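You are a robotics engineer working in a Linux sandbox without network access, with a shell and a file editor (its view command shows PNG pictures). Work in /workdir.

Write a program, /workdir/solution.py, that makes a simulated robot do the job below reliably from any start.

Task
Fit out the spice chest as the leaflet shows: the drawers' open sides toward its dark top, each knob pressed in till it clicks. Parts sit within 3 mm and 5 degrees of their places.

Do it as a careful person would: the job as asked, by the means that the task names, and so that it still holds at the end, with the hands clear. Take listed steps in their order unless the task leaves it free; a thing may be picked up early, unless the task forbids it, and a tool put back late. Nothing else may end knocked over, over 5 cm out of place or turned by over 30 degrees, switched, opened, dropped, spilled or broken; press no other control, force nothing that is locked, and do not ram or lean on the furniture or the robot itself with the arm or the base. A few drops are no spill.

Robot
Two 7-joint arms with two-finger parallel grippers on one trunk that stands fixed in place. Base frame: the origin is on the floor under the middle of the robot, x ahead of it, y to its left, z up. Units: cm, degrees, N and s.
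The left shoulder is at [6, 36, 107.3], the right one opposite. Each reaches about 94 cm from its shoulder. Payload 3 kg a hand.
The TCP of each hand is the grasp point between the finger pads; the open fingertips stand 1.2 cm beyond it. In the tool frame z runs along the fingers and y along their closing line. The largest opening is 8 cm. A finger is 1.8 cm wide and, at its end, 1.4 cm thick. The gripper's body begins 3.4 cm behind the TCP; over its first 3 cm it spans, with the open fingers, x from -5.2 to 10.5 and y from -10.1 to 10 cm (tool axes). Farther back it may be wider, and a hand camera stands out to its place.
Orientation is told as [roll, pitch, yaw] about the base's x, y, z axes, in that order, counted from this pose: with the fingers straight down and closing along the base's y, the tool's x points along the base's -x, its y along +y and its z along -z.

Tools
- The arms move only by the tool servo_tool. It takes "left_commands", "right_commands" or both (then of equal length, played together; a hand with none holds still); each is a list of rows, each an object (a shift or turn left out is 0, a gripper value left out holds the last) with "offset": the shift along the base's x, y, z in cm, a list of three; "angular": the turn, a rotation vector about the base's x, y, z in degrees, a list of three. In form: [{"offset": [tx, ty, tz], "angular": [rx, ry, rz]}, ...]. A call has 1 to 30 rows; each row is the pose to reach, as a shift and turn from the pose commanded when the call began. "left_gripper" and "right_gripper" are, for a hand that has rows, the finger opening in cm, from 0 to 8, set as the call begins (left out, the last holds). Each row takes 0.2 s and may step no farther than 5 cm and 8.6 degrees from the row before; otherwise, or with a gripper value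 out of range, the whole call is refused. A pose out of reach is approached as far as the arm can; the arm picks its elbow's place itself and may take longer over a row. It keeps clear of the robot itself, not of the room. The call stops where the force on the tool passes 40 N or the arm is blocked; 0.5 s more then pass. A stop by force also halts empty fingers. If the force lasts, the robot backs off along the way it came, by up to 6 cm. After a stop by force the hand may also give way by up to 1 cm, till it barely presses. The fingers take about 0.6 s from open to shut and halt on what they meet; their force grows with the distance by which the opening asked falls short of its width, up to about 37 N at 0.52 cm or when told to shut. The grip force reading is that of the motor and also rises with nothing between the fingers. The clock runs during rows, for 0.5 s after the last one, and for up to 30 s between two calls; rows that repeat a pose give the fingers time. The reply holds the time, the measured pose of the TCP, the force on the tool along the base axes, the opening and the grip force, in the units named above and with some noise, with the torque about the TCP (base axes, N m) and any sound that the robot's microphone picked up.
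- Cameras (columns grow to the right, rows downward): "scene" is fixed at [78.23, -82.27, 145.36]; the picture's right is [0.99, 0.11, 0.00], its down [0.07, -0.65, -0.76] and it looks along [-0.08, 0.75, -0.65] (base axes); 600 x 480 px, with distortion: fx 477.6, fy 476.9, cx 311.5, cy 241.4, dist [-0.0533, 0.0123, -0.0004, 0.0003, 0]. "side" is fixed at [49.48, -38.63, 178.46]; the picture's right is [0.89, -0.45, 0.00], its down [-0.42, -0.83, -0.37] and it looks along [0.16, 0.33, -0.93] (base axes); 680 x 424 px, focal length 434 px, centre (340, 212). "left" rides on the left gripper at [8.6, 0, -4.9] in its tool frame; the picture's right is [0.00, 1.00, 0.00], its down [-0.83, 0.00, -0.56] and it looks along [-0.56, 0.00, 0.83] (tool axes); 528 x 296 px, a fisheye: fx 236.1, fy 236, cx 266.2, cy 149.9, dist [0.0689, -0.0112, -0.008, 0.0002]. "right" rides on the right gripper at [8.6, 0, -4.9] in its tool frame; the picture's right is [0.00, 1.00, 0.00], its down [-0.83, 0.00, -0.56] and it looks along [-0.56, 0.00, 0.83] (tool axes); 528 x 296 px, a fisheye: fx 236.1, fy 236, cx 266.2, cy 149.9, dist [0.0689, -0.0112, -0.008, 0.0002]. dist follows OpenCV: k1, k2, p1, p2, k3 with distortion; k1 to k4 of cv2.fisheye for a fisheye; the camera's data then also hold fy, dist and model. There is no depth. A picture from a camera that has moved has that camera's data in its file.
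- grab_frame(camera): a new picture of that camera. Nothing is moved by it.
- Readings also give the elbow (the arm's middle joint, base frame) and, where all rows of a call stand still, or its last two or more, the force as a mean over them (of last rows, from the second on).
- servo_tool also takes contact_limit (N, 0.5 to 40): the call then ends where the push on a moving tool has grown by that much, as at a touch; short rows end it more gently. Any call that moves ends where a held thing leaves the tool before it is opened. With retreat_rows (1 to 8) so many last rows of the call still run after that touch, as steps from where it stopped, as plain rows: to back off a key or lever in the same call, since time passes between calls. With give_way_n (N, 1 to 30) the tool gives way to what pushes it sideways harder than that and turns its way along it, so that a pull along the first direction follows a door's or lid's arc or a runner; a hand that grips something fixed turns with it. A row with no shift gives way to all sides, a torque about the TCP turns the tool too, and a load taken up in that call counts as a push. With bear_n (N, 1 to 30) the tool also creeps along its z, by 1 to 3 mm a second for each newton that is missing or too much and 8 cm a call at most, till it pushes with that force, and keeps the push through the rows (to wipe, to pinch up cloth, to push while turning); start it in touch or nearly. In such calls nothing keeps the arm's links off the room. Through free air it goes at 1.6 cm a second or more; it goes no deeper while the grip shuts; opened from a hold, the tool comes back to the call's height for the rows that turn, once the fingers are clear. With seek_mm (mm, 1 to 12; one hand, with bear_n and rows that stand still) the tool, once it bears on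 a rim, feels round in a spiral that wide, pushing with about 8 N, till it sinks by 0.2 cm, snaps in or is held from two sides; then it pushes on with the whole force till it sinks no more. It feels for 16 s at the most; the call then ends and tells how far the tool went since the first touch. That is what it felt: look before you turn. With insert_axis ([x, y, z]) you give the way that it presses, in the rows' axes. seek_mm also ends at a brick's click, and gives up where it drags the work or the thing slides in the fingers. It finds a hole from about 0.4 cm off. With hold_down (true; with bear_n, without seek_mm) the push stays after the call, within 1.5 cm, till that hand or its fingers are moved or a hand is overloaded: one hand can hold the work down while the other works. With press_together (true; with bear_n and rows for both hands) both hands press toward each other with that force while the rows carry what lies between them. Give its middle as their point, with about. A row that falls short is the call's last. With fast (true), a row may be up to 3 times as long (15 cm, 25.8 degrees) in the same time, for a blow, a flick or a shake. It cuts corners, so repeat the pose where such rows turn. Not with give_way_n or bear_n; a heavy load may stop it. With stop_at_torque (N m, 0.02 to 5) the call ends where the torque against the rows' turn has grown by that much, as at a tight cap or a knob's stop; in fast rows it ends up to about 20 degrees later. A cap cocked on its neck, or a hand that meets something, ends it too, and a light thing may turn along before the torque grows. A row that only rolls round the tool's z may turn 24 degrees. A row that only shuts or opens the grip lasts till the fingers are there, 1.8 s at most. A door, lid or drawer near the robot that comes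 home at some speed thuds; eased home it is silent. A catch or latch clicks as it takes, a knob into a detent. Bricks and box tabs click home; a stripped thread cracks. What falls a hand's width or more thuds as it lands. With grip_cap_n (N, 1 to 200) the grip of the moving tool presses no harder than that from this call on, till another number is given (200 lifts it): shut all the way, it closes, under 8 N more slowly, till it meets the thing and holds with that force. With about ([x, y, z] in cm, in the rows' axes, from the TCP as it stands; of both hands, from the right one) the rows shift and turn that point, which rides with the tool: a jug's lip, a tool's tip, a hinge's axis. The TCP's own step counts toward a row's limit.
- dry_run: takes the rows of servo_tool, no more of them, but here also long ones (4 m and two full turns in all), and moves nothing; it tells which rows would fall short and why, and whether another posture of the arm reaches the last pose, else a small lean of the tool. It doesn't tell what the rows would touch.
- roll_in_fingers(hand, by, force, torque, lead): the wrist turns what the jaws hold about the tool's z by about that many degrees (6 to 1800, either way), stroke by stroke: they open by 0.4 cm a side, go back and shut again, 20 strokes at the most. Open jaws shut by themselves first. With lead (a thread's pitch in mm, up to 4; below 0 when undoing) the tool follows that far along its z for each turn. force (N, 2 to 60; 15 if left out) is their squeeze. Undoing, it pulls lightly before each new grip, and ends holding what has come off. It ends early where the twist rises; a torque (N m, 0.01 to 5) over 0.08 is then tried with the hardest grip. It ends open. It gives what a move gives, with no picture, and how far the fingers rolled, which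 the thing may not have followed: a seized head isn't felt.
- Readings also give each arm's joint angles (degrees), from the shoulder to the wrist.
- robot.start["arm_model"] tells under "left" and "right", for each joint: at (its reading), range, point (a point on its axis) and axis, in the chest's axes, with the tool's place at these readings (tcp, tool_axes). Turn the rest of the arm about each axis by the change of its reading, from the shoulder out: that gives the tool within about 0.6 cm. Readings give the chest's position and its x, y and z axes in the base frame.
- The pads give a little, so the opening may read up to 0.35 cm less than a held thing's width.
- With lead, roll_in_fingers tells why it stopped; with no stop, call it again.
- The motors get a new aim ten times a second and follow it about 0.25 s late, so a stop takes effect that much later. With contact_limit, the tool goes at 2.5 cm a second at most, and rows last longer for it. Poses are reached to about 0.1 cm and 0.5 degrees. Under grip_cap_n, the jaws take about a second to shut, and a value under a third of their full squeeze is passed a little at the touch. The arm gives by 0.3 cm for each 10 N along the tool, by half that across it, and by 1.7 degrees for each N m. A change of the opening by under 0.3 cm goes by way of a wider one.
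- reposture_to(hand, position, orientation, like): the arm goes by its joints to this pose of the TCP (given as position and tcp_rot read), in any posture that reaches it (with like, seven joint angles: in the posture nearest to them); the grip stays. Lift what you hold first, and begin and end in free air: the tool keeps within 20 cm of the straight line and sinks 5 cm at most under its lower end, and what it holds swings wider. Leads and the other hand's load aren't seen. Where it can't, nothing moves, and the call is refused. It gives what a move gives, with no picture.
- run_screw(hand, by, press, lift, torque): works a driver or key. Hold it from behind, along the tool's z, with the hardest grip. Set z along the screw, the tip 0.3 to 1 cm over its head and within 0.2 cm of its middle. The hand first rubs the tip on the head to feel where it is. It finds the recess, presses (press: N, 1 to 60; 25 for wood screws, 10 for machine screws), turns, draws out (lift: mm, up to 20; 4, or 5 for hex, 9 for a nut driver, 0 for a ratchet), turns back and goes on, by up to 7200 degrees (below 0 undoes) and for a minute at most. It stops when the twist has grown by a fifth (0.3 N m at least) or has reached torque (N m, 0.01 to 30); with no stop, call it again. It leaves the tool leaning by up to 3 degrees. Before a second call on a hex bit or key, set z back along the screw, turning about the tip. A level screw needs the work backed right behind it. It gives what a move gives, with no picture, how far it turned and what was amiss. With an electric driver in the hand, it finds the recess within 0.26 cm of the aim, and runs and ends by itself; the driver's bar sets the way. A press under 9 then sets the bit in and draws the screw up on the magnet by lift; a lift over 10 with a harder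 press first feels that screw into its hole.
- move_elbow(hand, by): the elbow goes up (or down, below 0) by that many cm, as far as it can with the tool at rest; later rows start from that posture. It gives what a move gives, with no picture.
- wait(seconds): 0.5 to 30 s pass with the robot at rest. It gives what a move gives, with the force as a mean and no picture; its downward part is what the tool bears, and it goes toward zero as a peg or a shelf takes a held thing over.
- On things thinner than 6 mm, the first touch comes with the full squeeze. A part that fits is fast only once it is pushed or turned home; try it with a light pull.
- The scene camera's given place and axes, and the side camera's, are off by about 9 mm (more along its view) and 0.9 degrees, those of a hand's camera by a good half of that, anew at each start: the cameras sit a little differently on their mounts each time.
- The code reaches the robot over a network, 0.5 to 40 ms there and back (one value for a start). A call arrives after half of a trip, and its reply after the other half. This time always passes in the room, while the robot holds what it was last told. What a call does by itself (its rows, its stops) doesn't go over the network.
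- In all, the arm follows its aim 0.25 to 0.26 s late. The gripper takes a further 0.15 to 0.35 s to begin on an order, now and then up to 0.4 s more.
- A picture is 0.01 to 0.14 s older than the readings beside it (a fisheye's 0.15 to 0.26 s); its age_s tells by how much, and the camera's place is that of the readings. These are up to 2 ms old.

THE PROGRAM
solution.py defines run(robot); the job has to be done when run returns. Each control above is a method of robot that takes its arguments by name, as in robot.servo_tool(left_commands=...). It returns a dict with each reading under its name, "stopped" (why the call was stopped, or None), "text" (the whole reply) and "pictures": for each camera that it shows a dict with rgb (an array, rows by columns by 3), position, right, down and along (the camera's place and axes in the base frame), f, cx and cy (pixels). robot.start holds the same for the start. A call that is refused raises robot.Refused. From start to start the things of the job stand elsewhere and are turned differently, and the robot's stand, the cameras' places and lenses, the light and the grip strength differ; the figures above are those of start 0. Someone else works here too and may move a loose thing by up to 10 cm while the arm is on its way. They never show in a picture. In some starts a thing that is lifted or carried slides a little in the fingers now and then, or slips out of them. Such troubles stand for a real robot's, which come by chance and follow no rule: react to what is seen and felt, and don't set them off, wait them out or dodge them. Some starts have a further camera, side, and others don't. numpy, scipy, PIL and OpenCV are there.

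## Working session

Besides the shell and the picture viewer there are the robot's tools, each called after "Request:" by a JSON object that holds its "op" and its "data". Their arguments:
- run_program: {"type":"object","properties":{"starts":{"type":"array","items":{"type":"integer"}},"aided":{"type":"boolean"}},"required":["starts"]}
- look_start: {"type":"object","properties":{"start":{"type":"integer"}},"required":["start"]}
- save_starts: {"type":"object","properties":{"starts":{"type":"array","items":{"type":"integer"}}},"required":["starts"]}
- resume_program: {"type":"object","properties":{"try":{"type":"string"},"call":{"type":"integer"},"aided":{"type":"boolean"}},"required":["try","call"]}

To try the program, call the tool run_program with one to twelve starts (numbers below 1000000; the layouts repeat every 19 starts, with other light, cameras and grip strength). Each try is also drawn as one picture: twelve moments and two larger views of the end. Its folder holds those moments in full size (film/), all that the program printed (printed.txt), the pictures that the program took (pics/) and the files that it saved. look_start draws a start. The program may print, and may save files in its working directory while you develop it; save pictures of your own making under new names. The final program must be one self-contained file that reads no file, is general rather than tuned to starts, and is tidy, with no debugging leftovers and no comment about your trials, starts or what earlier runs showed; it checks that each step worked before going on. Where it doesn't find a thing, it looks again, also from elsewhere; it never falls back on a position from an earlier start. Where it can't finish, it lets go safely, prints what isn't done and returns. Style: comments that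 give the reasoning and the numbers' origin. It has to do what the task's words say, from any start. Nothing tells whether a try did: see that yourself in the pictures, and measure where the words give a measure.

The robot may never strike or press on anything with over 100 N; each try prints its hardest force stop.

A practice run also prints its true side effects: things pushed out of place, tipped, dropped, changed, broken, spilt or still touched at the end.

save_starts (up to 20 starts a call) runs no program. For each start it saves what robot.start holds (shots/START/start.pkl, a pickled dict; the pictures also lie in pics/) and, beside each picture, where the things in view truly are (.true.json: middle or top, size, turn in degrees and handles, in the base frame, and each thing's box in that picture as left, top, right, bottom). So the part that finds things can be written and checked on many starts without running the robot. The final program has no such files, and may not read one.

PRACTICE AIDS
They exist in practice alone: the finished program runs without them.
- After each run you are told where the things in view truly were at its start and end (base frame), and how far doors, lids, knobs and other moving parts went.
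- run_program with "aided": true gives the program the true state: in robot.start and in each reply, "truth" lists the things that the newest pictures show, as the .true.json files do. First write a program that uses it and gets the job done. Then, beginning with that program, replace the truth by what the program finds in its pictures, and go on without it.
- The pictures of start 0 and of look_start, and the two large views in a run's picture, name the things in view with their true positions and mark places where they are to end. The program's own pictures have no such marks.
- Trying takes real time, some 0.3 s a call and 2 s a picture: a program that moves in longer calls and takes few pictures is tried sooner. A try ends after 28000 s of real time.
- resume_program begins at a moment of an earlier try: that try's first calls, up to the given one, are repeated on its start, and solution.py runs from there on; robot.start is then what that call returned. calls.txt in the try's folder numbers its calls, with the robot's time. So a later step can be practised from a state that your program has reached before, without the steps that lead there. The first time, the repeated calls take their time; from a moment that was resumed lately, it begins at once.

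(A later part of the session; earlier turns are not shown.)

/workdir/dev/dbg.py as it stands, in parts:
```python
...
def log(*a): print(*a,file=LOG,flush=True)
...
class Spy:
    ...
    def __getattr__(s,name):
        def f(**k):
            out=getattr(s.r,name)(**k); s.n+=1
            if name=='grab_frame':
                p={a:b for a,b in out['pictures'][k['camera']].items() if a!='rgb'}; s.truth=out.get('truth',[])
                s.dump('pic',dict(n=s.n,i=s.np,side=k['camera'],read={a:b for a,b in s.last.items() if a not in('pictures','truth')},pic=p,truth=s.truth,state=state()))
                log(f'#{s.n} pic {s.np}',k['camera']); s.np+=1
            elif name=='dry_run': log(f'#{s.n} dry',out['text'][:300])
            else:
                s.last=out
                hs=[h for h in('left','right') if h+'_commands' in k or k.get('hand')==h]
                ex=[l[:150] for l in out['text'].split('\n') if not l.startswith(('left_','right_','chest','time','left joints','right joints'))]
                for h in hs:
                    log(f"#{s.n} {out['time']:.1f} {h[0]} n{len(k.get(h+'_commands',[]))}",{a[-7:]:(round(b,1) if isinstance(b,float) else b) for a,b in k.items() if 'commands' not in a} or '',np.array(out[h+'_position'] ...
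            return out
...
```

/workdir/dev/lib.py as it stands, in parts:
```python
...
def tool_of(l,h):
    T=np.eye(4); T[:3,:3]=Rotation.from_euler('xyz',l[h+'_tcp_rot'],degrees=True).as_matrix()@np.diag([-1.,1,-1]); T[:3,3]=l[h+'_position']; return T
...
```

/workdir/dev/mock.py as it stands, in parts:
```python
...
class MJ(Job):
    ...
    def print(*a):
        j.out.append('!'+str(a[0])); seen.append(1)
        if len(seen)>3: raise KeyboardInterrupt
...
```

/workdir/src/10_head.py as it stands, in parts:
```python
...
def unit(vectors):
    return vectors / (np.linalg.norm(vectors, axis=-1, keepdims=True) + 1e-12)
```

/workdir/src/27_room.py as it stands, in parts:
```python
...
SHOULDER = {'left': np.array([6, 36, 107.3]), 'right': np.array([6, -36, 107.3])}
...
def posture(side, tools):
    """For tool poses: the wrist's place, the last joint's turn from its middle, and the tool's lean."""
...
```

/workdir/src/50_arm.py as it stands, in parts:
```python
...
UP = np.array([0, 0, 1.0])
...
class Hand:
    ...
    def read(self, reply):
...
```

Request:
{"op": "run_program", "data": {"starts": [4,7,14,0], "aided": true}}

```text
start 4: the program ran to its end; ended at 620 s after 372 calls; force stops 0; side effects: none; picture: runs/014_start4/film.png
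truly, at the start (base frame, cm): spice chest case middle [67.5, -6.9, 78.1], turned 93.0 degrees; one-groove shelf middle [89.4, 22.8, 78.2], turned -95.0 degrees; two-groove shelf middle [83.5, 23.3, 78.2], turned -95.0 degrees; divider middle [77.8, 27.1, 78.2], turned -95.0 degrees; divider middle [77.2, 20.6, 78.2], turned -95.0 degrees; wide drawer middle [61.6, -34.5, 77.5], turned -73.0 degrees; small drawer middle [77.4, -25.1, 77.5], turned 120.0 degrees; small drawer middle [79.2, -40.5, 77.5], turned 92.0 degrees; small drawer middle [82.7, -2.8, 77.5], turned 90.0 degrees; small drawer middle [88.4, -38.1, 77.5], turned 22.0 degrees; drawer knob middle [82.6, 39.0, 75.5], turned 5.0 degrees; drawer knob middle [56.5, 20.6, 75.5], turned -56.0 degrees; drawer knob middle [64.4, 37.3, 75.5], turned 39.0 degrees; drawer knob middle [57.5, 28.9, 75.5], turned -22.0 degrees; drawer knob middle [72.8, 9.4, 75.5], turned 115.0 degrees; knob rack middle [63.0, 20.5, 74.9], turned -90.0 degrees
truly, at the end (base frame, cm): spice chest case middle [67.4, -6.8, 78.1], turned 93.0 degrees; one-groove shelf middle [70.1, -6.7, 78.1], turned 93.0 degrees; two-groove shelf middle [64.7, -7.0, 78.1], turned -87.0 degrees; divider middle [62.0, -7.1, 78.1], turned -177.0 degrees; divider middle [67.4, -6.8, 78.1], turned -177.0 degrees; wide drawer middle [61.6, -34.5, 77.5], turned -73.0 degrees; small drawer middle [67.1, -2.9, 78.1], turned 93.0 degrees; small drawer middle [81.5, -42.8, 76.2], turned 97.0 degrees; small drawer middle [61.8, -3.3, 78.1], turned 93.0 degrees; small drawer middle [67.6, -10.8, 78.1], turned 93.0 degrees; drawer knob middle [82.6, 39.0, 75.5], turned 5.0 degrees; drawer knob middle [56.5, 20.6, 75.5], turned -56.0 degrees; drawer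 knob middle [64.4, 37.3, 75.5], turned 39.0 degrees; drawer knob middle [57.5, 28.9, 75.5], turned -22.0 degrees; drawer knob middle [72.8, 9.4, 75.5], turned 115.0 degrees; knob rack middle [63.0, 20.5, 74.9], turned -90.0 degrees
the small drawer slipped out of the fingers
no grip gets the small drawer to its place
no grip gets the small drawer to its place
no grip gets the small drawer to its place
no grip gets the small drawer to its place
no grip gets the small drawer to its place

start 7: the program ran to its end; ended at 878 s after 563 calls; force stops 0; side effects: none; picture: runs/014_start7/film.png
truly, at the start (base frame, cm): spice chest case middle [73.4, 2.0, 78.1], turned -9.0 degrees; one-groove shelf middle [88.2, 32.1, 78.2], turned -67.0 degrees; two-groove shelf middle [82.7, 29.7, 78.2], turned -67.0 degrees; divider middle [75.9, 30.3, 78.2], turned -67.0 degrees; divider middle [78.5, 24.3, 78.2], turned -67.0 degrees; wide drawer middle [62.8, -36.2, 77.5], turned -143.0 degrees; small drawer middle [66.6, -16.5, 77.5], turned -79.0 degrees; small drawer middle [57.8, -18.8, 77.5], turned -108.0 degrees; small drawer middle [81.4, -27.6, 77.5], turned 88.0 degrees; small drawer middle [92.0, -40.0, 77.5], turned -83.0 degrees; drawer knob middle [69.5, 38.9, 75.5], turned -120.0 degrees; drawer knob middle [63.4, 45.6, 75.5], turned 68.0 degrees; drawer knob middle [67.4, 33.3, 75.5], turned -77.0 degrees; drawer knob middle [91.9, 17.7, 75.5], turned -16.0 degrees; drawer knob middle [54.8, 17.7, 75.5], turned -111.0 degrees; knob rack middle [63.0, 25.5, 74.9], turned -90.0 degrees
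truly, at the end (base frame, cm): spice chest case middle [70.8, -2.5, 78.1], turned -8.0 degrees; one-groove shelf middle [70.4, -5.2, 78.1], turned -8.0 degrees; two-groove shelf middle [71.2, 0.2, 78.1], turned -8.0 degrees; divider middle [71.6, 2.8, 78.1], turned -98.0 degrees; divider middle [70.9, -2.6, 78.1], turned -98.0 degrees; wide drawer middle [69.9, -7.9, 78.1], turned -8.0 degrees; small drawer middle [67.0, -2.0, 78.1], turned -8.0 degrees; small drawer middle [75.6, 2.2, 78.1], turned -8.0 degrees; small drawer middle [74.7, -3.0, 78.1], turned -8.0 degrees; small drawer middle [67.6, 3.4, 78.1], turned -8.0 degrees; drawer knob middle [69.9, -7.9, 82.2], turned -97.0 degrees; drawer knob middle [67.6, 3.4, 82.2], turned -9.0 degrees; drawer knob middle [75.6, 2.2, 82.2], turned -139.0 degrees; drawer knob middle [67.0, -2.0, 82.2], turned 36.0 degrees; drawer knob middle [74.7, -3.0, 82.2], turned -171.0 degrees; knob rack middle [63.0, 25.5, 74.9], turned -90.0 degrees
the case is not where it was
CRASH le "solution.py", line 1373, in travel
    raise Mishap(f'the {hand.side} hand did not arrive: {stopped or "out of reach"}')
<run_path>.Mishap: the left hand did not arrive: stopped in row 21 (left hand): the arm was blocked (forearm on something outside); the commanded pose is now the measured one

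start 14: the program ran to its end; ended at 916 s after 608 calls; force stops 0; side effects: none; picture: runs/014_start14/film.png
truly, at the start (base frame, cm): spice chest case middle [69.3, -3.1, 78.1], turned 88.0 degrees; one-groove shelf middle [87.4, 25.7, 78.2], turned -86.0 degrees; two-groove shelf middle [81.5, 25.3, 78.2], turned -86.0 degrees; divider middle [75.3, 28.2, 78.2], turned -86.0 degrees; divider middle [75.7, 21.6, 78.2], turned -86.0 degrees; wide drawer middle [70.7, -20.4, 77.5], turned 164.0 degrees; small drawer middle [67.4, -30.5, 77.5], turned 73.0 degrees; small drawer middle [86.1, -7.7, 77.5], turned -21.0 degrees; small drawer middle [77.2, -41.5, 77.5], turned 66.0 degrees; small drawer middle [95.8, -29.6, 77.5], turned 115.0 degrees; drawer knob middle [76.4, 43.4, 75.5], turned -154.0 degrees; drawer knob middle [61.1, 9.9, 75.5], turned -80.0 degrees; drawer knob middle [56.1, 17.2, 75.5], turned 102.0 degrees; drawer knob middle [74.0, 15.2, 75.5], turned 32.0 degrees; drawer knob middle [83.3, 38.9, 75.5], turned 22.0 degrees; knob rack middle [63.0, 25.5, 74.9], turned -90.0 degrees
truly, at the end (base frame, cm): spice chest case middle [69.2, -2.6, 78.1], turned 86.0 degrees; one-groove shelf middle [71.9, -2.8, 78.1], turned 86.0 degrees; two-groove shelf middle [66.6, -2.4, 78.1], turned -94.0 degrees; divider middle [63.9, -2.3, 78.1], turned 177.0 degrees; divider middle [69.2, -2.6, 78.1], turned 176.0 degrees; wide drawer middle [74.6, -2.9, 78.1], turned 86.0 degrees; small drawer middle [69.5, 1.2, 78.1], turned 86.0 degrees; small drawer middle [64.1, 1.6, 78.1], turned 87.0 degrees; small drawer middle [69.0, -6.6, 78.1], turned 86.0 degrees; small drawer middle [63.6, -6.2, 78.1], turned 86.0 degrees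; drawer knob middle [69.5, 1.2, 82.2], turned 141.0 degrees; drawer knob middle [69.0, -6.6, 82.2], turned -47.0 degrees; drawer knob middle [74.6, -2.9, 82.2], turned 42.0 degrees; drawer knob middle [63.6, -6.2, 82.2], turned -30.0 degrees; drawer knob middle [64.1, 1.6, 82.2], turned -43.0 degrees; knob rack middle [63.0, 25.5, 74.9], turned -90.0 degrees
the fingers did not get the small drawer
the right hand did not arrive: out of reach
the right hand did not arrive: out of reach
the right hand did not arrive: out of reach

start 0: the program ran to its end; ended at 895 s after 575 calls; force stops 0; side effects: none; picture: runs/014_start0/film.png
truly, at the start (base frame, cm): spice chest case middle [80.1, -10.1, 78.1], turned 95.0 degrees; one-groove shelf middle [82.4, 23.2, 78.2], turned -90.0 degrees; two-groove shelf middle [76.4, 23.1, 78.2], turned -90.0 degrees; divider middle [70.4, 26.4, 78.2], turned -90.0 degrees; divider middle [70.4, 19.8, 78.2], turned -90.0 degrees; wide drawer middle [59.5, -34.0, 77.5], turned 73.0 degrees; small drawer middle [61.0, -18.3, 77.5], turned 1.0 degrees; small drawer middle [82.4, -45.1, 77.5], turned -171.0 degrees; small drawer middle [59.9, -1.0, 77.5], turned 84.0 degrees; small drawer middle [77.2, -29.3, 77.5], turned 60.0 degrees; drawer knob middle [77.7, 6.0, 75.5], turned -40.0 degrees; drawer knob middle [85.4, 34.2, 75.5], turned -104.0 degrees; drawer knob middle [57.3, 21.3, 75.5], turned -143.0 degrees; drawer knob middle [70.8, 5.1, 75.5], turned 107.0 degrees; drawer knob middle [85.6, 11.9, 75.5], turned 97.0 degrees; knob rack middle [63.0, 20.5, 74.9], turned -90.0 degrees
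truly, at the end (base frame, cm): spice chest case middle [68.2, -10.2, 78.1], turned 95.0 degrees; one-groove shelf middle [70.9, -10.0, 78.1], turned 95.0 degrees; two-groove shelf middle [65.5, -10.5, 78.1], turned -85.0 degrees; divider middle [68.2, -10.3, 78.1], turned 5.0 degrees; divider middle [62.8, -10.7, 78.1], turned 5.0 degrees; wide drawer middle [73.6, -9.7, 78.1], turned 95.0 degrees; small drawer middle [68.5, -14.2, 78.1], turned 95.0 degrees; small drawer middle [62.4, -6.7, 78.1], turned 95.0 degrees; small drawer middle [67.8, -6.4, 78.1], turned 95.0 degrees; small drawer middle [63.1, -14.6, 78.1], turned 95.0 degrees; drawer knob middle [62.4, -6.7, 82.2], turned -103.0 degrees; drawer knob middle [67.8, -6.4, 82.2], turned 144.0 degrees; drawer knob middle [73.6, -9.7, 82.2], turned 38.0 degrees; drawer knob middle [63.1, -14.6, 82.2], turned 33.0 degrees; drawer knob middle [68.5, -14.2, 82.2], turned 91.0 degrees; knob rack middle [63.0, 20.5, 74.9], turned -90.0 degrees
the small drawer slipped out of the fingers
CRASH ~^^^^^^^^^^^^^^^^^^^^^^^^^
  File "solution.py", line 1373, in travel
    raise Mishap(f'the {hand.side} hand did not arrive: {stopped or "out of reach"}')
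<run_path>.Mishap: the left hand did not arrive: stopped in row 14 (left hand): the arm was blocked; the commanded pose is now the measured one
```

```bash
cd /workdir; for s in 4 7 14 0; do echo == $s; grep -E "MISHAP|END|Error" runs/014_start$s/log.txt | cut -c1-200; done
```

```text
== 4
!! MISHAP insert the small drawer slipped out of the fingers [ 74.26 -28.52  77.41]
!! MISHAP advance no grip gets the small drawer to its place [ 81.38 -42.82  76.26]
!! MISHAP advance no grip gets the small drawer to its place [ 81.38 -42.87  76.26]
!! MISHAP advance no grip gets the small drawer to its place [ 81.36 -42.85  76.26]
!! MISHAP advance no grip gets the small drawer to its place [ 81.37 -42.85  76.26]
!! MISHAP advance no grip gets the small drawer to its place [ 81.36 -42.85  76.26]
END ['wide drawer', 'small drawer', 'knob', 'knob', 'knob', 'knob', 'knob'] cpu 102 MB 208
== 7
!! MISHAP grasp the case is not where it was [73.45  2.   78.07]
END [] cpu 115 MB 199
== 14
!! MISHAP grasp the fingers did not get the small drawer [ 95.84 -29.56  77.4 ]
!! MISHAP watch the right hand did not arrive: out of reach None
!! MISHAP watch the right hand did not arrive: out of reach None
!! MISHAP watch the right hand did not arrive: out of reach None
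END [] cpu 117 MB 209
== 0
!! MISHAP insert the small drawer slipped out of the fingers [ 65.73 -11.81  77.42]
END [] cpu 112 MB 194
```

```bash
cd /workdir; tail -32 runs/014_start7/log.txt | cut -c1-230 | grep -v "^  "; tail -24 runs/014_start0/log.txt | grep -v "^  " | cut -c1-230; python3 - <<'E'
import pickle,numpy as np
np.set_printoptions(precision=0,suppress=True,linewidth=200)
def load(r):
    f=open(f'runs/{r}/log.pkl','rb'); L=[]
    while True:
        try: L.append(pickle.load(f)[1])
        except EOFError: return L
for r in ('014_start7','014_start0'):
  L=load(r)
  for p in L[::6]+L[-2:]:
    R=p['read']; print(p['n'],np.array(R['left_position']),np.array(R['left_elbow']),np.array(R['left_joint angles']),np.array(R['right_elbow']),np.array(R['right_joint angles']))
E
```

```text
#551 pic 108 left
<< confirm case@[70.8 -2.5 78.1]  = 0.89 moved [-0.04 -0.04] 0.0
<< gauge left False  = 0.79 hold [ 0.    0.02 -0.05 -0.01  0.52 -0.  ] case [-0.05 -0.04] 0.0 in case [-3.96 -0.    9.09]
#552 858.4 l n1  [66.91 -2.12 84.52] [   0.1   37.  -128.4] F [ 0.5 -1.2  1. ] o 1.78 
#554 862.1 l n11 {'t_limit': 2.5} [66.95 -2.18 83.46] [   0.2   37.  -128.3] F [-0.1  0.2  0.3] o 1.78 
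<< enter left 0.90  0 = True 
#555 863.6 l n5 {'t_limit': 8} [66.91 -2.2  83.31] [   0.2   37.2 -128.3] F [-1.7  1.9  6.8] o 1.78 ['heard: snap']
<< lower left False    = True 
#556 865.0 l n1 {'gripper': 3.3} [66.9  -2.19 83.31] [   0.2   37.1 -128.3] F [ 0.8  1.4 -0.8] o 3.31 
#557 866.3 l n4  [66.87 -2.19 85.93] [   0.2   37.1 -128.3] F [-0.3  0.6 -0.5] o 3.31 
#558 867.4 l n1 {'gripper': 0.0} [66.87 -2.19 85.93] [   0.2   37.1 -128.3] F [ 0.2 -0.5 -0.1] o 0.0 
#559 868.1 l n1  [66.71 -2.62 87.66] [   0.2   37.1 -128.3] F [-0.2  1.  -0.2] o 0.0 
#560 870.0 l n7 {'t_limit': 6} [66.61 -2.56 85.53] [   0.2   37.1 -128.3] F [ 0.   0.3 -0.2] o 0.0 
#561 872.6 l n10 {'t_limit': 8} [66.55 -2.7  85.12] [   0.2   37.1 -128.3] F [ 0.3 -0.3  0.5] o 0.0 ["stopped in row 10 (left hand): the force on the tool changed by as much as was asked; the commanded pose now lies on the row's l
#562 873.3 l n1  [66.63 -2.49 89.1 ] [   0.2   37.  -128.4] F [ 0.1  0.1 -0.8] o 0.0 
<< press left knob@[67.  -2.  82.2] = -0.06 
#563 878.0 l n22  [ 47.29  33.38 102.2 ] [  3.7  -1.8 -14.2] F [ 0.2 -0.2 -0.2] o 0.0 ['the left forearm leant on something, up to 31 N', 'stops so far: 1', 'stopped in row 21 (left hand): the arm was blocked (forearm on something
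Traceback (most recent call last):
<run_path>.Mishap: the left hand did not arrive: stopped in row 21 (left hand): the arm was blocked (forearm on something outside); the commanded pose is now the measured one

END [] cpu 115 MB 199
#568 881.9 l n1 {'gripper': 3.3} [ 68.49 -14.15  83.41] [  0.  -15.   -9.8] F [-0.2 -0.3  0.6] o 3.28 
#569 883.2 l n4  [ 68.51 -14.07  85.97] [  0.  -15.   -9.8] F [-0.4  0.2 -0.4] o 3.28 
#570 884.3 l n1 {'gripper': 0.0} [ 68.5  -14.09  86.05] [  0.  -15.   -9.8] F [ 0.7 -0.6 -0.4] o 0.03 
#571 885.0 l n1  [ 68.24 -14.06  87.53] [  0.  -15.   -9.8] F [ 0.9 -0.6 -0.4] o 0.03 
#572 887.0 l n7 {'t_limit': 6} [ 68.24 -14.12  85.43] [  0.  -15.   -9.8] F [0.9 0.5 0.1] o 0.03 
#573 889.8 l n10 {'t_limit': 8} [ 68.21 -14.11  85.03] [ -0.2 -15.2  -9.8] F [ 0.  -0.3 -0.1] o 0.03 ["stopped in row 10 (left hand): the force on the tool changed by as much as was asked; the commanded pose now lies on the row's 
#574 890.5 l n1  [ 68.09 -14.01  88.96] [ -0.2 -15.1  -9.8] F [ 0.1  0.6 -0.8] o 0.03 
<< press left knob@[ 68.5 -14.1  82.2] = -0.04 
#575 894.8 l n14  [ 45.84  35.82 103.26] [-0.7 -1.  -0.6] F [ 0.6  1.2 -0.7] o 0.03 ['the left forearm leant on something, up to 32 N', 'stops so far: 1', 'stopped in row 14 (left hand): the arm was blocked; the commanded pose is 
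Traceback (most recent call last):
<run_path>.Mishap: the left hand did not arrive: stopped in row 14 (left hand): the arm was blocked; the commanded pose is now the measured one

END [] cpu 112 MB 194
4 [ 58.  33. 101.] [ 14.  35. 139.] [  2.  -0.   1. 128.   0.  52.   3.] [ -0. -38. 140.] [  5. -26.  -8. 150.  -4.  56.   0.]
22 [70. 10. 99.] [ 28.  31. 130.] [  3.  31.  23.  89. -14.  62. -80.] [ -0. -38. 139.] [  5. -26.  -8. 150.  -4.  56.   0.]
41 [ 45.  38. 104.] [  0.  36. 139.] [ -0. -25.  -3. 150.  -1.  56.  -2.] [ 29. -40. 130.] [ -18.   32.   28.   92.  -23.   43. -162.]
60 [65. -1. 88.] [ 30.  25. 127.] [ 20.  39.  14.  93. -11.  50. -60.] [ 26. -44. 132.] [ -34.   28.   30.  112.   -7.   49. -122.]
79 [ 45.  38. 104.] [ -0.  35. 139.] [ -5. -26.   2. 150.   1.  56.  -4.] [ 29. -34. 130.] [ -4.  32.  23. 108. -17.  44. -74.]
111 [72.  1. 81.] [ 32.  20. 118.] [ 35.  56. -11.  72.  11.  53.  14.] [ -0. -37. 139.] [  2. -26.  -5. 150.  -3.  56.  -1.]
139 [76. 23. 99.] [ 30.  28. 129.] [ 27.  36. -24.  81.  19.  68.  59.] [ -0. -37. 139.] [  2. -26.  -5. 150.  -2.  56.  -1.]
163 [70. -5. 85.] [ 29.  17. 121.] [ 42.  51. -13.  76.   8.  47.  21.] [ 23. -33. 135.] [  12.   18.   -6.  114.   43.   47. -102.]
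198 [71.  0. 86.] [ 31.  20. 121.] [ 36.  50. -10.  75.   8.  55.  16.] [ 24. -32. 134.] [ 15.  20.  -4. 111.  42.  45. -97.]
230 [71. -3. 86.] [ 32.  22. 120.] [ 25.  52.   8.  71.  -8.  57. -64.] [  9. -34. 140.] [ 26.  -9.   3. 146.  40.  20.  -4.]
262 [72.  3. 87.] [ 32.  25. 123.] [ 19.  47.  10.  79.  -9.  55. -67.] [ 12. -31. 139.] [  4.  -2.  36. 139. -61.  30.  51.]
294 [70. 16. 97.] [ 27.  32. 131.] [  10.   27.    2.   98.   34.   59. -107.] [ 36. -35. 121.] [ -11.   55.   53.   88.  -49.   62. -117.]
327 [78. 15. 97.] [ 33.  32. 125.] [   9.   43.    2.   73.   31.   67. -102.] [ 35. -28. 119.] [ 10.  55.  24.  67. -22.  62.  43.]
359 [76.  2. 87.] [ 32.  19. 118.] [ 39.  58. -22.  61.  20.  65.   9.] [ 28. -37. 131.] [-11.  29.  27. 102.  22.  42. -84.]
391 [58. 12. 95.] [ 15.  26. 137.] [ 70.  12. -40. 135.  63.  12. -67.] [ 31. -26. 126.] [ 16.  42.  17.  92.   1.  38. -55.]
422 [73. 10. 97.] [ 29.  24. 127.] [  38.   40.  -31.   84.   53.   70. -110.] [ 33. -31. 126.] [   5.   42.   23.   91.  -20.   51. -136.]
470 [70. -8. 86.] [ 29.  14. 117.] [ 51.  60. -28.  61.  27.  64. -60.] [ 13. -33. 139.] [ 29.  -1.  -8. 144.  49.  12. -64.]
513 [67. 33. 84.] [ 28.  27. 129.] [ 30.  34. -29. 112.  25.  40. -20.] [ 14. -31. 139.] [ 36.   3.  -2. 142.  36.   6. -41.]
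551 [67. -2. 86.] [ 24.  12. 122.] [ 61.  51. -28.  85. -20.  53. -74.] [ -0. -38. 139.] [  6. -26.  -8. 149.  -4.  56.   0.]
545 [92. 18. 77.] [ 38.  30. 104.] [  12.   81.    0.   46.  -22.   18. -151.] [ 29. -30. 129.] [ 15.  32.   2.  96.  38.  44. -90.]
551 [67. -2. 86.] [ 24.  12. 122.] [ 61.  51. -28.  85. -20.  53. -74.] [ -0. -38. 139.] [  6. -26.  -8. 149.  -4.  56.   0.]
4 [ 58.  33. 101.] [ 14.  36. 139.] [  3.  -0.   0. 128.   0.  52.   3.] [ -0. -36. 139.] [  0. -26.  -3. 150.  -2.  56.  -2.]
22 [70. 10. 99.] [ 29.  32. 130.] [  4.  31.  23.  89. -13.  62. -80.] [ -0. -36. 139.] [  0. -26.  -3. 150.  -2.  56.  -2.]
41 [ 45.  38. 104.] [ -0.  36. 140.] [  0. -26.  -3. 150.  -2.  56.  -2.] [ 29. -40. 130.] [ -21.   33.   31.   92.  -26.   44. -160.]
62 [ 45.  38. 104.] [ -0.  36. 140.] [  0. -26.  -3. 150.  -2.  56.  -2.] [ 27. -25. 130.] [ 33.  31. -14. 120.  15.  30.   6.]
92 [62. 40. 82.] [ 27.  36. 132.] [  1.  26.  -5. 125.   4.  30.  -7.] [ 32. -18. 116.] [ 29.  60.  20.  59.  12.  49. -70.]
120 [62. 40. 87.] [ 24.  36. 134.] [  2.  20.  -6. 124.   3.  36.  -6.] [ 22. -29. 135.] [ 25.  18.  -6. 106.  -1.  59. -40.]
144 [ 71. -10.  87.] [ 33.  21. 117.] [ 24.  58.  18.  62. -11.  57. -47.] [ 14. -33. 139.] [ 48.  -0. -29. 144.  52.  13. -69.]
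176 [ 65. -10.  87.] [ 32.  20. 121.] [ 26.  51.  17.  72. -15.  58. -40.] [ 10. -37. 140.] [ 38.  -9. -21. 149.  15.  20. -36.]
207 [ 68. -10.  87.] [ 31.  18. 119.] [35. 55.  3. 63. -3. 61. 43.] [ 28. -32. 131.] [  19.   30.  -24.   95.   44.   71. -122.]
239 [ 63. -11.  86.] [ 29.  18. 123.] [36. 47.  4. 80. -5. 52. 47.] [ 24. -33. 134.] [  21.   21.  -24.  108.   42.   66. -124.]
271 [ 49.  -2. 101.] [ 12.  29. 138.] [ 46.   2.  -0. 134.  90.  12. -14.] [ 28. -24. 129.] [ 34.  35. -16. 101.  12.  46. -83.]
303 [68. -6. 87.] [ 30.  19. 122.] [ 36.  49.  -3.  74.   2.  57. -51.] [ 14. -35. 139.] [ 80.  -1. -65. 141.  64.  31. -59.]
335 [ 45.  38. 104.] [ -1.  41. 139.] [ 18. -27. -20. 149. -11.  57.   6.] [ 24. -19. 129.] [  54.   35.  -31.   88.    2.   57. -167.]
359 [ 45.   0. 100.] [ 10.  32. 139.] [ 41.  -4.   0. 148.  -5.   6.   7.] [ 22. -19. 130.] [ 60.  34. -42. 113.  32.  45. -95.]
391 [39. -1. 99.] [  7.  31. 140.] [ 32.  -7.  21. 144. -55.  36.  57.] [ 28. -28. 130.] [ 15.  32.  13. 108. -10.  41. -61.]
425 [ 54.   1. 101.] [ 14.  30. 138.] [ 35.   4.   3. 131.  86.  17. -16.] [ 33. -29. 124.] [ 11.  45.  13.  83. -11.  53. -68.]
467 [78.  6. 84.] [ 35.  24. 116.] [ 21.  59.   2.  61.  -2.  60. -74.] [ -0. -39. 139.] [  9. -26. -11. 150.  -6.  56.   2.]
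506 [ 63. -15.  86.] [ 32.  19. 117.] [  29.   59.   20.   60.  -11.   67. -115.] [ 18. -35. 138.] [  23.    7.  -26.  128.   45.   51. -114.]
549 [85. 12. 84.] [ 36.  25. 114.] [ 23.  64. -10.  57.   7.  45.  12.] [ 18. -31. 137.] [ 33.  10. -16. 131.  56.  27. -90.]
561 [ 68. -14.  86.] [ 28.  14. 119.] [ 48.  55. -12.  70.   2.  42.  31.] [ 34. -34. 124.] [   7.   44.   -8.   72.   31.   82. -129.]
563 [ 68. -14.  86.] [ 28.  14. 119.] [ 48.  55. -12.  70.   2.  42.  31.] [ 34. -34. 124.] [   7.   44.   -8.   72.   31.   82. -129.]
```

View /workdir/runs/014_start7/film.png

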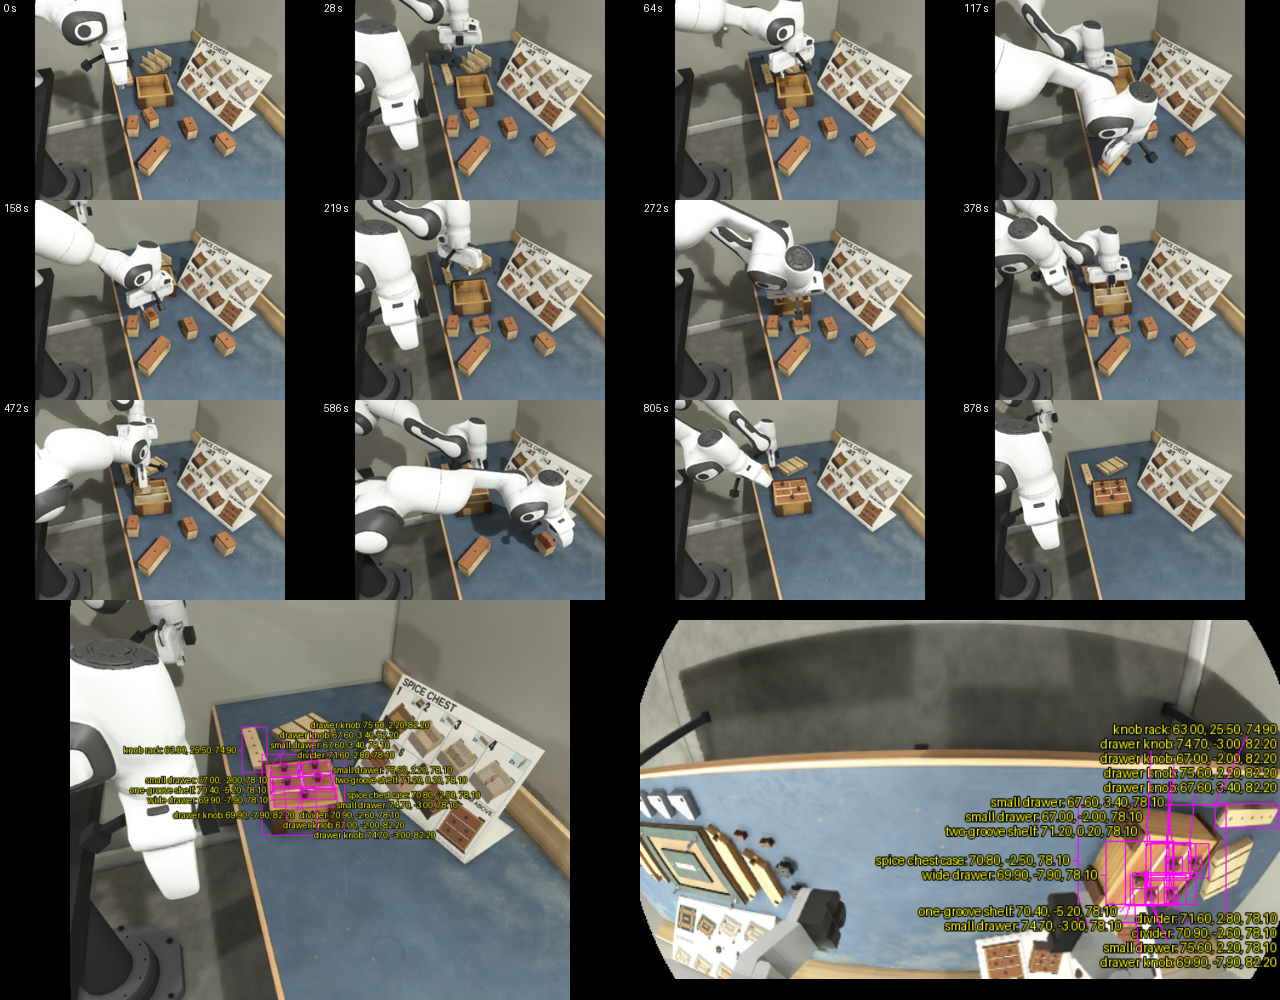

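```bash
cd /workdir; cat > dev/L.py <<'E'
import pickle,numpy as np
def load(r):
    f=open(f'/workdir/runs/{r}/log.pkl','rb'); L=[]
    while True:
        try: L.append(pickle.load(f)[1])
        except EOFError: return L
E
grep -B3 "MISHAP" runs/014_start14/log.txt | cut -c1-330 | head -24; grep -B5 "MISHAP" runs/014_start7/log.txt | cut -c1-200; python3 - <<'E'
exec(open('/workdir/dev/lib.py').read()); exec(open('/workdir/dev/L.py').read())
for r in ('014_start7','014_start0','014_start14','014_start4'):
  o={'left':[],'right':[]}
  for p in load(r):
    R=p['read']
    for h in o:
      w=posture(h,tool_of(R,h))[0]; n=unit(np.cross(UP,w-SHOULDER[h])); o[h].append(n@(np.array(R[h+'_elbow'])-SHOULDER[h]))
  print(r,[np.percentile(o[h],[0,5,25,50,75,95,100]).round() for h in o])
E
for s in 4 7 14 0; do grep -h -E "^<< (press|enter)" runs/014_start$s/log.txt | awk '{printf "%s ", ($2=="press"? $NF";" : $5 substr($NF,1,1))}'; echo; grep -c snap runs/014_start$s/log.txt; done
```

```text
#360 pic 77 right
<< confirm small drawer@[ 95.8 -29.6  77.4]  = 0.02 moved [0. 0.] 0.0
#361 538.2 r n3  [ 93.42 -30.72  84.89] [ -0.1 -30.   24.7] F [-0.2 -1.2 -0.2] o 7.99 ['hardest press of base, trunk or arm so far: 39 N', 'stops so far: 2']
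!! MISHAP grasp the fingers did not get the small drawer [ 95.84 -29.56  77.4 ]
--
>> insert left [3.95 5.4  6.68]
#519 780.5 l n15  [64.29  1.66 85.9 ] [  0.2  -0.2 -18.5] F [ 0.3 -1.  -0.2] o 1.78 ['hardest press of base, trunk or arm so far: 39 N', 'stops so far: 2']
#520 781.6 r n25 {'gripper': 8.0} [ 56.  -10.   98.9] [  0.  -30.1  39.8] F [0.9 0.1 0.4] o 8.02 ['right hand out of reach, approached as far as the arm can: row 2 (row 2: the arm would meet the other arm; short by 4.9 cm and 0.0 degrees)', 'hardest press of base, trunk or arm so far: 39 N', 'stops so far: 2']
!! MISHAP watch the right hand did not arrive: out of reach None
--
>> insert left [3.95 5.4  6.68]
#521 782.4 l n1  [64.3   1.71 85.87] [  0.   -0.1 -18.4] F [-0.2 -0.3  0.2] o 1.78 ['hardest press of base, trunk or arm so far: 39 N', 'stops so far: 2']
#522 783.4 r n15 {'gripper': 8.0} [ 55.99 -10.    98.99] [  0.  -30.1  39.9] F [-0.2  0.3  1.1] o 8.02 ['right hand out of reach, approached as far as the arm can: row 1 (row 1: the arm would meet the other arm; short by 0.9 cm and 0.0 degrees)', 'hardest press of base, trunk or arm so far: 39 N', 'stops so far: 2']
!! MISHAP watch the right hand did not arrive: out of reach None
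--
>> insert left [3.95 5.4  6.68]
#523 784.1 l n1  [64.3   1.71 85.92] [  0.   -0.1 -18.4] F [ 0.1 -0.4  0. ] o 1.78 ['hardest press of base, trunk or arm so far: 39 N', 'stops so far: 2']
#524 785.2 r n18 {'gripper': 8.0} [ 56.   -10.01  98.98] [  0.  -30.1  39.8] F [ 0.1  0.4 -0.1] o 8.02 ['right hand out of reach, approached as far as the arm can: row 1 (row 1: the arm would meet the other arm; short by 0.9 cm and 0.0 degrees)', 'hardest press of base, trunk or arm so far: 39 N', 'stops so far: 2']
!! MISHAP watch the right hand did not arrive: out of reach None
>> slide case@[73.5  2.  78.1]  [-4. -2.  0.]
>> grasp left case@[73.5  2.  78.1] cost 0.6 w 1.2 at [64.71 -0.94 80.78] [  0.  -0. -99.]
#58 116.0 l n14 {'gripper': 2.7} [64.61 -0.87 87.83] [  0.   -0.2 -98.6] F [ 0.7 -0.3  0.9] o 2.75 
#60 pic 18 left
<< confirm case@[73.5  2.  78.1]  = 0.03 moved [0. 0.] 0.0
!! MISHAP grasp the case is not where it was [73.45  2.   78.07]
014_start7 [array([-12.,  -8.,  -4.,  -1.,   1.,   4.,  11.]), array([-14.,  -7.,  -5.,  -1.,   1.,   2.,   5.])]
014_start0 [array([-6., -2., -1.,  1.,  3.,  6.,  7.]), array([-7., -3., -1.,  1.,  4., 10., 13.])]
014_start14 [array([-4., -1., -0.,  1.,  3.,  7.,  8.]), array([-7., -2.,  0.,  2.,  4., 11., 11.])]
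014_start4 [array([-13., -13.,  -3.,   0.,   3.,   7.,   8.]), array([-7., -2., -1.,  1.,  3.,  6.,  7.])]
0T 0.04; 0T 0.04; 0T 0.03; 0T 0.07; 0T 0.03; 0T 0.03; 0T 0.06; 
0
0T 0.06; 0T 0.03; 0T 0.01; 0T 0.03; 0T 0.03; 0T 0.05; 0T 0.03; 0T 0.06; 0T 0.04; 0T 0.05; 0T 0.06; 0T 0.06; 0T 0.07; 0T -0.06; 
5
0T 0.04; 0T 0.04; 0T 0.02; 0T 0.06; 0T 0.04; 0T 0.03; 0T 1T 2T 3T 1.25; 0T 0.04; 0T 0.02; 0T 0.06; 0T 0.05; 0T 0.05; 0T 0.06; 0T -0.10; 
5
0T 0.05; 0T 0.04; 0T 0.05; 0T 0.05; 0T 0.04; 0T 0.04; 0T 0.05; 0T 0.05; 0T 0.04; 0T 0.06; 0T 0.06; 0T 0.01; 0T 0.01; 0T -0.04; 
5
```

```bash
cd /workdir; sed -i "s/if not l.startswith(('left_',/if not l.startswith(('hardest','stops so','left_',/" dev/dbg.py; awk '/>> advance small drawer/{c++} c>=3' runs/014_start14/log.txt | sed "s/'hardest press[^']*',* *//; s/'stops so far[^']*',* *//; s/the force on the tool changed.*/touch/" | grep -v "pic " | cut -c1-210 | head -100
```

```text
>> advance small drawer
>> grasp right small drawer@[86.1 -7.7 77.4] cost 4.1 w 4.5 at [84.41 -7.03 81.35] [ -6. -14. -22.]
#276 430.8 r n17 {'gripper': 6.0} [84.38 -7.1  88.11] [ -0.1 -14.7 -21.6] F [-0.3 -1.   0.3] o 6.03 
<< confirm small drawer@[86.1 -7.7 77.4]  = 0.66 moved [0.06 0.02] 0.1
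#279 433.2 r n4  [84.46 -7.11 83.76] [  0.2 -15.  -21.6] F [-0.2  0.3 -0.1] o 6.03 
#281 436.2 r n7 {'t_limit': 5} [84.54 -7.09 81.31] [  0.2 -15.  -21.6] F [-0.4 -0.1 -0.3] o 6.03 
<< confirm small drawer@[86.1 -7.7 77.4]  = 0.44 moved [-0.03  0.01] -0.4
#284 439.2 r n1 {'gripper': 0.0} [84.55 -7.09 81.32] [  0.2 -15.  -21.6] F [-0.8 -0.3 -1.2] o 4.4 
#285 440.7 r n5  [84.5  -7.03 83.86] [  0.2 -15.  -21.6] F [ 0.6  0.3 -0.5] o 4.4 
>> insert right [3.95 5.4  0.58]
#286 443.6 l n10  [ 44.76  37.91 103.93] [-0.2  0.   0. ] F [-0.1  0.6 -0.7] o 7.98 
#287 448.6 r n22  [63.95 -0.47 90.76] [  0.  -15.1  87.5] F [0.1 0.5 0.1] o 4.4 
#288 451.4 l n10 {'gripper': 8.0} [48.09  4.63 99.04] [ 25.8 -16.5 -45.6] F [-0.5  0.1 -0.1] o 7.98 
<< watch right [63.84 -0.52 82.13] = True 
<< confirm case@[69.1 -2.9 78.1]  = 0.77 moved [0.01 0.02] -0.3
<< gauge right True  = 0.68 hold [ 0.04  0.01 -0.15  0.02 -0.25 -0.09] case [0.01 0.03] -0.3 in case [3.86 5.28 9.32]
#293 455.6 r n1  [64.01 -0.31 89.4 ] [  0.  -15.   87.6] F [ 0.  -0.1 -0.3] o 4.4 
#295 457.4 r n1  [63.94 -0.39 89.41] [ -0.2 -14.7  87.1] F [ 0.1  0.1 -0.9] o 4.4 
#297 461.4 r n12 {'t_limit': 2.5} [63.81 -0.38 88.03] [ -0.1 -14.7  87.1] F [ 0.  -0.4 -0.3] o 4.4 
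<< enter right 7.00  0 = True 
<< confirm case@[69.1 -3.  78.1]  = 0.71 moved [ 0.   -0.09] 0.1
<< gauge right True  = 0.67 hold [ 0.07  0.02 -0.08 -0.06  0.28  0.02] case [ 0.01 -0.07] 0.1 in case [3.92 5.46 6.68]
#302 465.8 r n13 {'t_limit': 7} [63.83 -0.41 87.5 ] [ -0.1 -14.7  87.2] F [-0.4 -0.6  0.3] o 4.4 ['right hand out of reach, approached as far as the arm can: row 4 (row 4: the arm would meet the other arm; shor
<< lower right True    = False 
#303 467.3 r n5  [63.78 -0.42 90.36] [ -0.1 -14.7  87.2] F [ 0.1 -0.2 -0.4] o 4.4 
<< confirm case@[69.1 -2.9 78.1]  = 0.77 moved [0.   0.06] -0.1
<< gauge right True  = 0.66 hold [-0.06 -0.    0.03  0.08 -0.22 -0.15] case [-0.    0.06] -0.1 in case [3.89 5.49 8.97]
#308 471.4 r n1  [63.93 -0.36 89.36] [ -0.1 -14.7  87.1] F [-0.5  0.7 -0.2] o 4.4 
#310 475.4 r n12 {'t_limit': 2.5} [63.86 -0.36 88.09] [ -0.1 -14.7  87.2] F [-0.6  0.3 -0.7] o 4.4 
<< enter right 7.00  1 = True 
<< confirm case@[69.1 -3.  78.1]  = 0.75 moved [-0.   -0.06] 0.2
<< gauge right True  = 0.66 hold [ 0.05  0.01  0.01 -0.07  0.18 -0.01] case [-0.   -0.06] 0.2 in case [3.96 5.42 6.69]
#315 479.7 r n13 {'t_limit': 7} [63.81 -0.3  87.06] [ -0.1 -14.6  87.2] F [-0.3 -1.1 -1.1] o 4.4 ['right hand out of reach, approached as far as the arm can: row 4 (row 4: the arm would meet the other arm; shor
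<< lower right True    = False 
#316 481.2 r n5  [63.76 -0.22 90.66] [ -0.1 -14.7  87.2] F [-0.6  0.3  0.1] o 4.4 
<< confirm case@[69.1 -2.9 78.1]  = 0.75 moved [-0.03  0.08] -0.3
<< gauge right True  = 0.67 hold [-0.03  0.   -0.01  0.05 -0.21 -0.17] case [-0.03  0.07] -0.3 in case [4.04 5.49 9.27]
#321 484.9 r n1  [63.91 -0.29 89.36] [  0.5 -14.9  86.5] F [ 0.8  0.  -1.3] o 4.4 
#323 488.5 r n12 {'t_limit': 2.5} [63.87 -0.35 88.45] [  0.5 -14.9  86.5] F [ 0.8  0.1 -0.3] o 4.4 ["stopped in row 10 (right hand): touch
#324 493.8 r n24 {'bear_n': 3} [63.85 -0.04 87.27] [  0.2 -14.8  86.5] F [-0.5 -1.2  0.6] o 4.4 ['the right forearm leant on something, up to 44 N', 'stopped in row 20 (right hand): the arm was blocked (forearm
<< enter right 7.00  2 = True 
<< confirm case@[69.  -2.7 78.1]  = 0.70 moved [-0.1   0.21] -0.6
<< gauge right True  = 0.71 hold [ 0.04  0.02 -0.   -0.04  0.2   0.02] case [-0.1  0.2] -0.6 in case [3.93 5.37 5.96]
#329 498.3 r n11 {'t_limit': 7} [63.9  -0.03 86.65] [  0.1 -14.8  86.4] F [ 0.3 -0.2 -0.2] o 4.4 ['stopped in row 4 (left hand): the arm was blocked (arm near the other arm); the commanded pose is now the measu
<< lower right True    = False 
#330 500.0 r n6  [63.77 -0.09 90.46] [  0.1 -14.8  86.4] F [ 0.5  0.  -0.2] o 4.4 []
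<< confirm case@[69.  -2.6 78.1]  = 0.73 moved [0.05 0.09] -0.4
<< gauge right True  = 0.69 hold [-0.08 -0.03  0.04  0.05 -0.2  -0.19] case [0.04 0.07] -0.3 in case [3.91 5.49 9.06]
#335 503.8 r n1  [63.78 -0.02 89.37] [  0.  -14.9  85.9] F [ 0.4  0.5 -0.1] o 4.4 []
#337 507.5 r n12 {'t_limit': 2.5} [63.88  0.04 88.38] [  0.1 -14.7  86. ] F [ 0.2 -1.1 -0.9] o 4.4 ["stopped in row 11 (right hand): touch
<< enter right 7.00  3 = True 
<< confirm case@[69.  -2.6 78.1]  = 0.78 moved [-0.01 -0.01] 0.0
<< gauge right True  = 0.72 hold [ 0.07  0.03 -0.05 -0.    0.25  0.05] case [-0.01 -0.03] 0.0 in case [3.94 5.38 7.  ]
#342 514.2 r n14 {'t_limit': 7} [63.91  0.08 83.82] [  0.2 -14.9  85.5] F [-0.8 -1.1  1. ] o 4.4 []
<< lower right True    = True 
#343 515.3 r n1 {'gripper': 5.9} [63.91  0.09 83.83] [  0.2 -14.9  85.5] F [ 0.7  1.1 -0.6] o 5.92 []
#344 516.7 r n4  [63.76 -0.01 86.77] [  0.2 -14.9  85.5] F [-0.1  0.1 -0.4] o 5.92 []
#345 518.0 r n1 {'gripper': 0.0} [63.77 -0.01 86.77] [  0.2 -14.9  85.6] F [-0.4  0.1 -0.2] o 0.0 []
#346 518.7 r n1  [63.92  1.05 85.7 ] [  0.2 -14.8  85.5] F [0.4 0.1 0.1] o 0.0 ['right hand out of reach, approached as far as the arm can: row 1 (row 1: the arm would meet the other arm; short by 0.5 cm and 0.
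#347 520.2 r n8 {'t_limit': 6} [63.93  1.13 84.9 ] [  0.2 -14.9  85.6] F [-0.1  0.2  0.6] o 0.0 ['right hand out of reach, approached as far as the arm can: row 5 (row 5: the arm would meet the other arm; short
#348 522.8 r n26 {'t_limit': 8} [63.88  1.1  84.22] [  0.2 -14.9  85.6] F [ 0.2 -0.6  0.6] o 0.0 ['right hand out of reach, approached as far as the arm can: row 10 (row 10: the arm would meet the other arm; sh
#349 523.6 r n1  [64.33  1.12 88.38] [  0.2 -14.9  85.6] F [-0.4 -0.3  1.2] o 0.0 []
<< press right small drawer@[63.9  1.6 78.2] = 1.25 
>> advance small drawer
>> grasp right small drawer@[ 95.8 -29.6  77.4] cost 7.6 w 7.1 at [ 93.58 -30.65  79.9 ] [ 12. -27.  25.]
#350 527.4 r n12 {'gripper': 8.0} [ 93.47 -30.72  86.82] [  0.3 -30.   24.2] F [-0.3  0.9 -0.3] o 7.99 []
<< confirm small drawer@[ 95.8 -29.6  77.4]  = 0.45 moved [0.02 0.07] 0.0
#353 530.6 r n4  [ 93.65 -30.75  82.62] [  0.3 -30.   24.2] F [0.4 0.1 0. ] o 7.99 []
#355 532.3 r n1  [ 93.72 -30.64  82.59] [  0.2 -30.   24.2] F [0.2 0.5 0.5] o 7.99 []
#357 534.1 r n1  [ 93.69 -30.64  82.44] [ -0.1 -30.   24.7] F [0.2 0.4 0.1] o 7.99 []
#358 536.0 r n7 {'t_limit': 5} [ 93.61 -30.6   80.05] [ -0.1 -30.   24.7] F [ 0.7 -0.6  0.8] o 7.99 []
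<< confirm small drawer@[ 95.8 -29.6  77.4]  = 0.02 moved [0. 0.] 0.0
#361 538.2 r n3  [ 93.42 -30.72  84.89] [ -0.1 -30.   24.7] F [-0.2 -1.2 -0.2] o 7.99 []
!! MISHAP grasp the fingers did not get the small drawer [ 95.84 -29.56  77.4 ]
>> review [ 95.84 -29.56  77.4 ]
#362 541.8 r n15 {'gripper': 8.0} [ 88.55 -26.31  99.02] [ 14.5   7.  -64.7] F [-0.2 -0.7 -0.5] o 7.99 []
#365 548.0 r n23 {'gripper': 8.0} [ 90.04 -35.11  99.22] [-14.5   7.1  85. ] F [-0.8  0.3 -0.5] o 7.99 []
<< confirm small drawer@[ 95.8 -29.6  77.4]  = 0.00 moved [0. 0.] 0.0
#368 552.4 r n13 {'gripper': 8.0} [ 83.56 -29.65  96.98] [ 0.  -9.8  0. ] F [-0.2  0.  -0.2] o 7.99 []
#371 559.5 r n27 {'gripper': 8.0} [ 92.24 -24.19  99.65] [ 14.6  33.  178. ] F [-0.8 -0.3 -0.3] o 7.99 []
#374 562.2 r n6 {'gripper': 8.0} [ 92.62 -32.8  100.19] [-11.9  27.5 153.8] F [-0.6 -0.4  0.3] o 7.99 []
#377 566.2 r n5 {'gripper': 8.0} [ 87.64 -26.93  95.  ] [  6.7  23.4 173.2] F [-0.7  0.4 -0.1] o 7.99 []
#380 572.4 r n23 {'gripper': 8.0} [ 80.3  -31.72  92.79] [ 0.  -9.8 20.1] F [ 0.2 -1.1  0.2] o 7.99 []
STOCK  c(69.0,-2.7,86) wd(70.7,-20.3,164)[-1.  3.] sd(88.5,-28.8,118)[0. 6.] r(63.0,25.5,90) r(78.5,25.2,93) k(61.1,10.0,-8) k(76.4,43.3,1) k(83.3,38.9,1) k(74.0,15.2,-1) k(56.2,17.3,-4)
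>> advance small drawer
>> grasp right small drawer@[ 88.5 -28.8  77.4] cost 2.4 w 7.1 at [ 88.15 -29.01  80.2 ] [  7. -13.  28.]
#383 575.0 r n4 {'gripper': 8.0} [ 88.12 -29.21  87.17] [  0.1 -14.9  28.1] F [-0.5 -0.3  0.3] o 7.99 []
<< confirm small drawer@[ 88.6 -28.8  77.4]  = 0.69 moved [ 0.03 -0.01] 0.5
#386 577.4 r n4  [ 88.01 -28.87  82.73] [ -0.3 -15.   28.8] F [-0.8  0.2 -0.1] o 7.99 []
#388 579.1 r n1  [ 88.18 -28.93  82.87] [ -0.3 -15.   28.8] F [-0.2  0.  -0.1] o 7.99 []
#390 582.1 r n7 {'t_limit': 5} [ 88.26 -29.    80.24] [  0.2 -15.1  28.6] F [ 0.3  0.7 -0.9] o 7.99 []
<< confirm small drawer@[ 88.5 -28.8  77.4]  = 0.52 moved [-0.03 -0.01] -0.6
#393 585.0 r n1 {'gripper': 0.0} [ 88.25 -29.    80.24] [  0.2 -15.   28.6] F [ 0.1  0.  -0.9] o 7.11 []
#394 586.6 r n5  [ 88.21 -28.99  82.7 ] [  0.2 -15.   28.6] F [-0.2  0.2 -0.3] o 7.11 []
>> insert right [-3.95  5.4   0.58]
#395 589.4 l n11  [ 45.12  37.99 104.09] [-0.3 -0.2 -0.1] F [-0.5  0.8 -0.2] o 7.98 []
#396 592.6 r n13  [63.04 -6.11 89.49] [ -0.2 -15.1  -3.8] F [-0.4  0.1 -0.3] o 7.11 []
#397 597.3 l n20 {'gripper': 8.0} [72.26  9.46 96.79] [   0.2  -29.8 -120.3] F [-0.7 -1.   0.6] o 7.98 []
<< watch right [62.94 -6.21 80.98] = True 
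<< confirm case@[69.1 -2.6 78.1]  = 0.83 moved [0.03 0.08] -0.1
```

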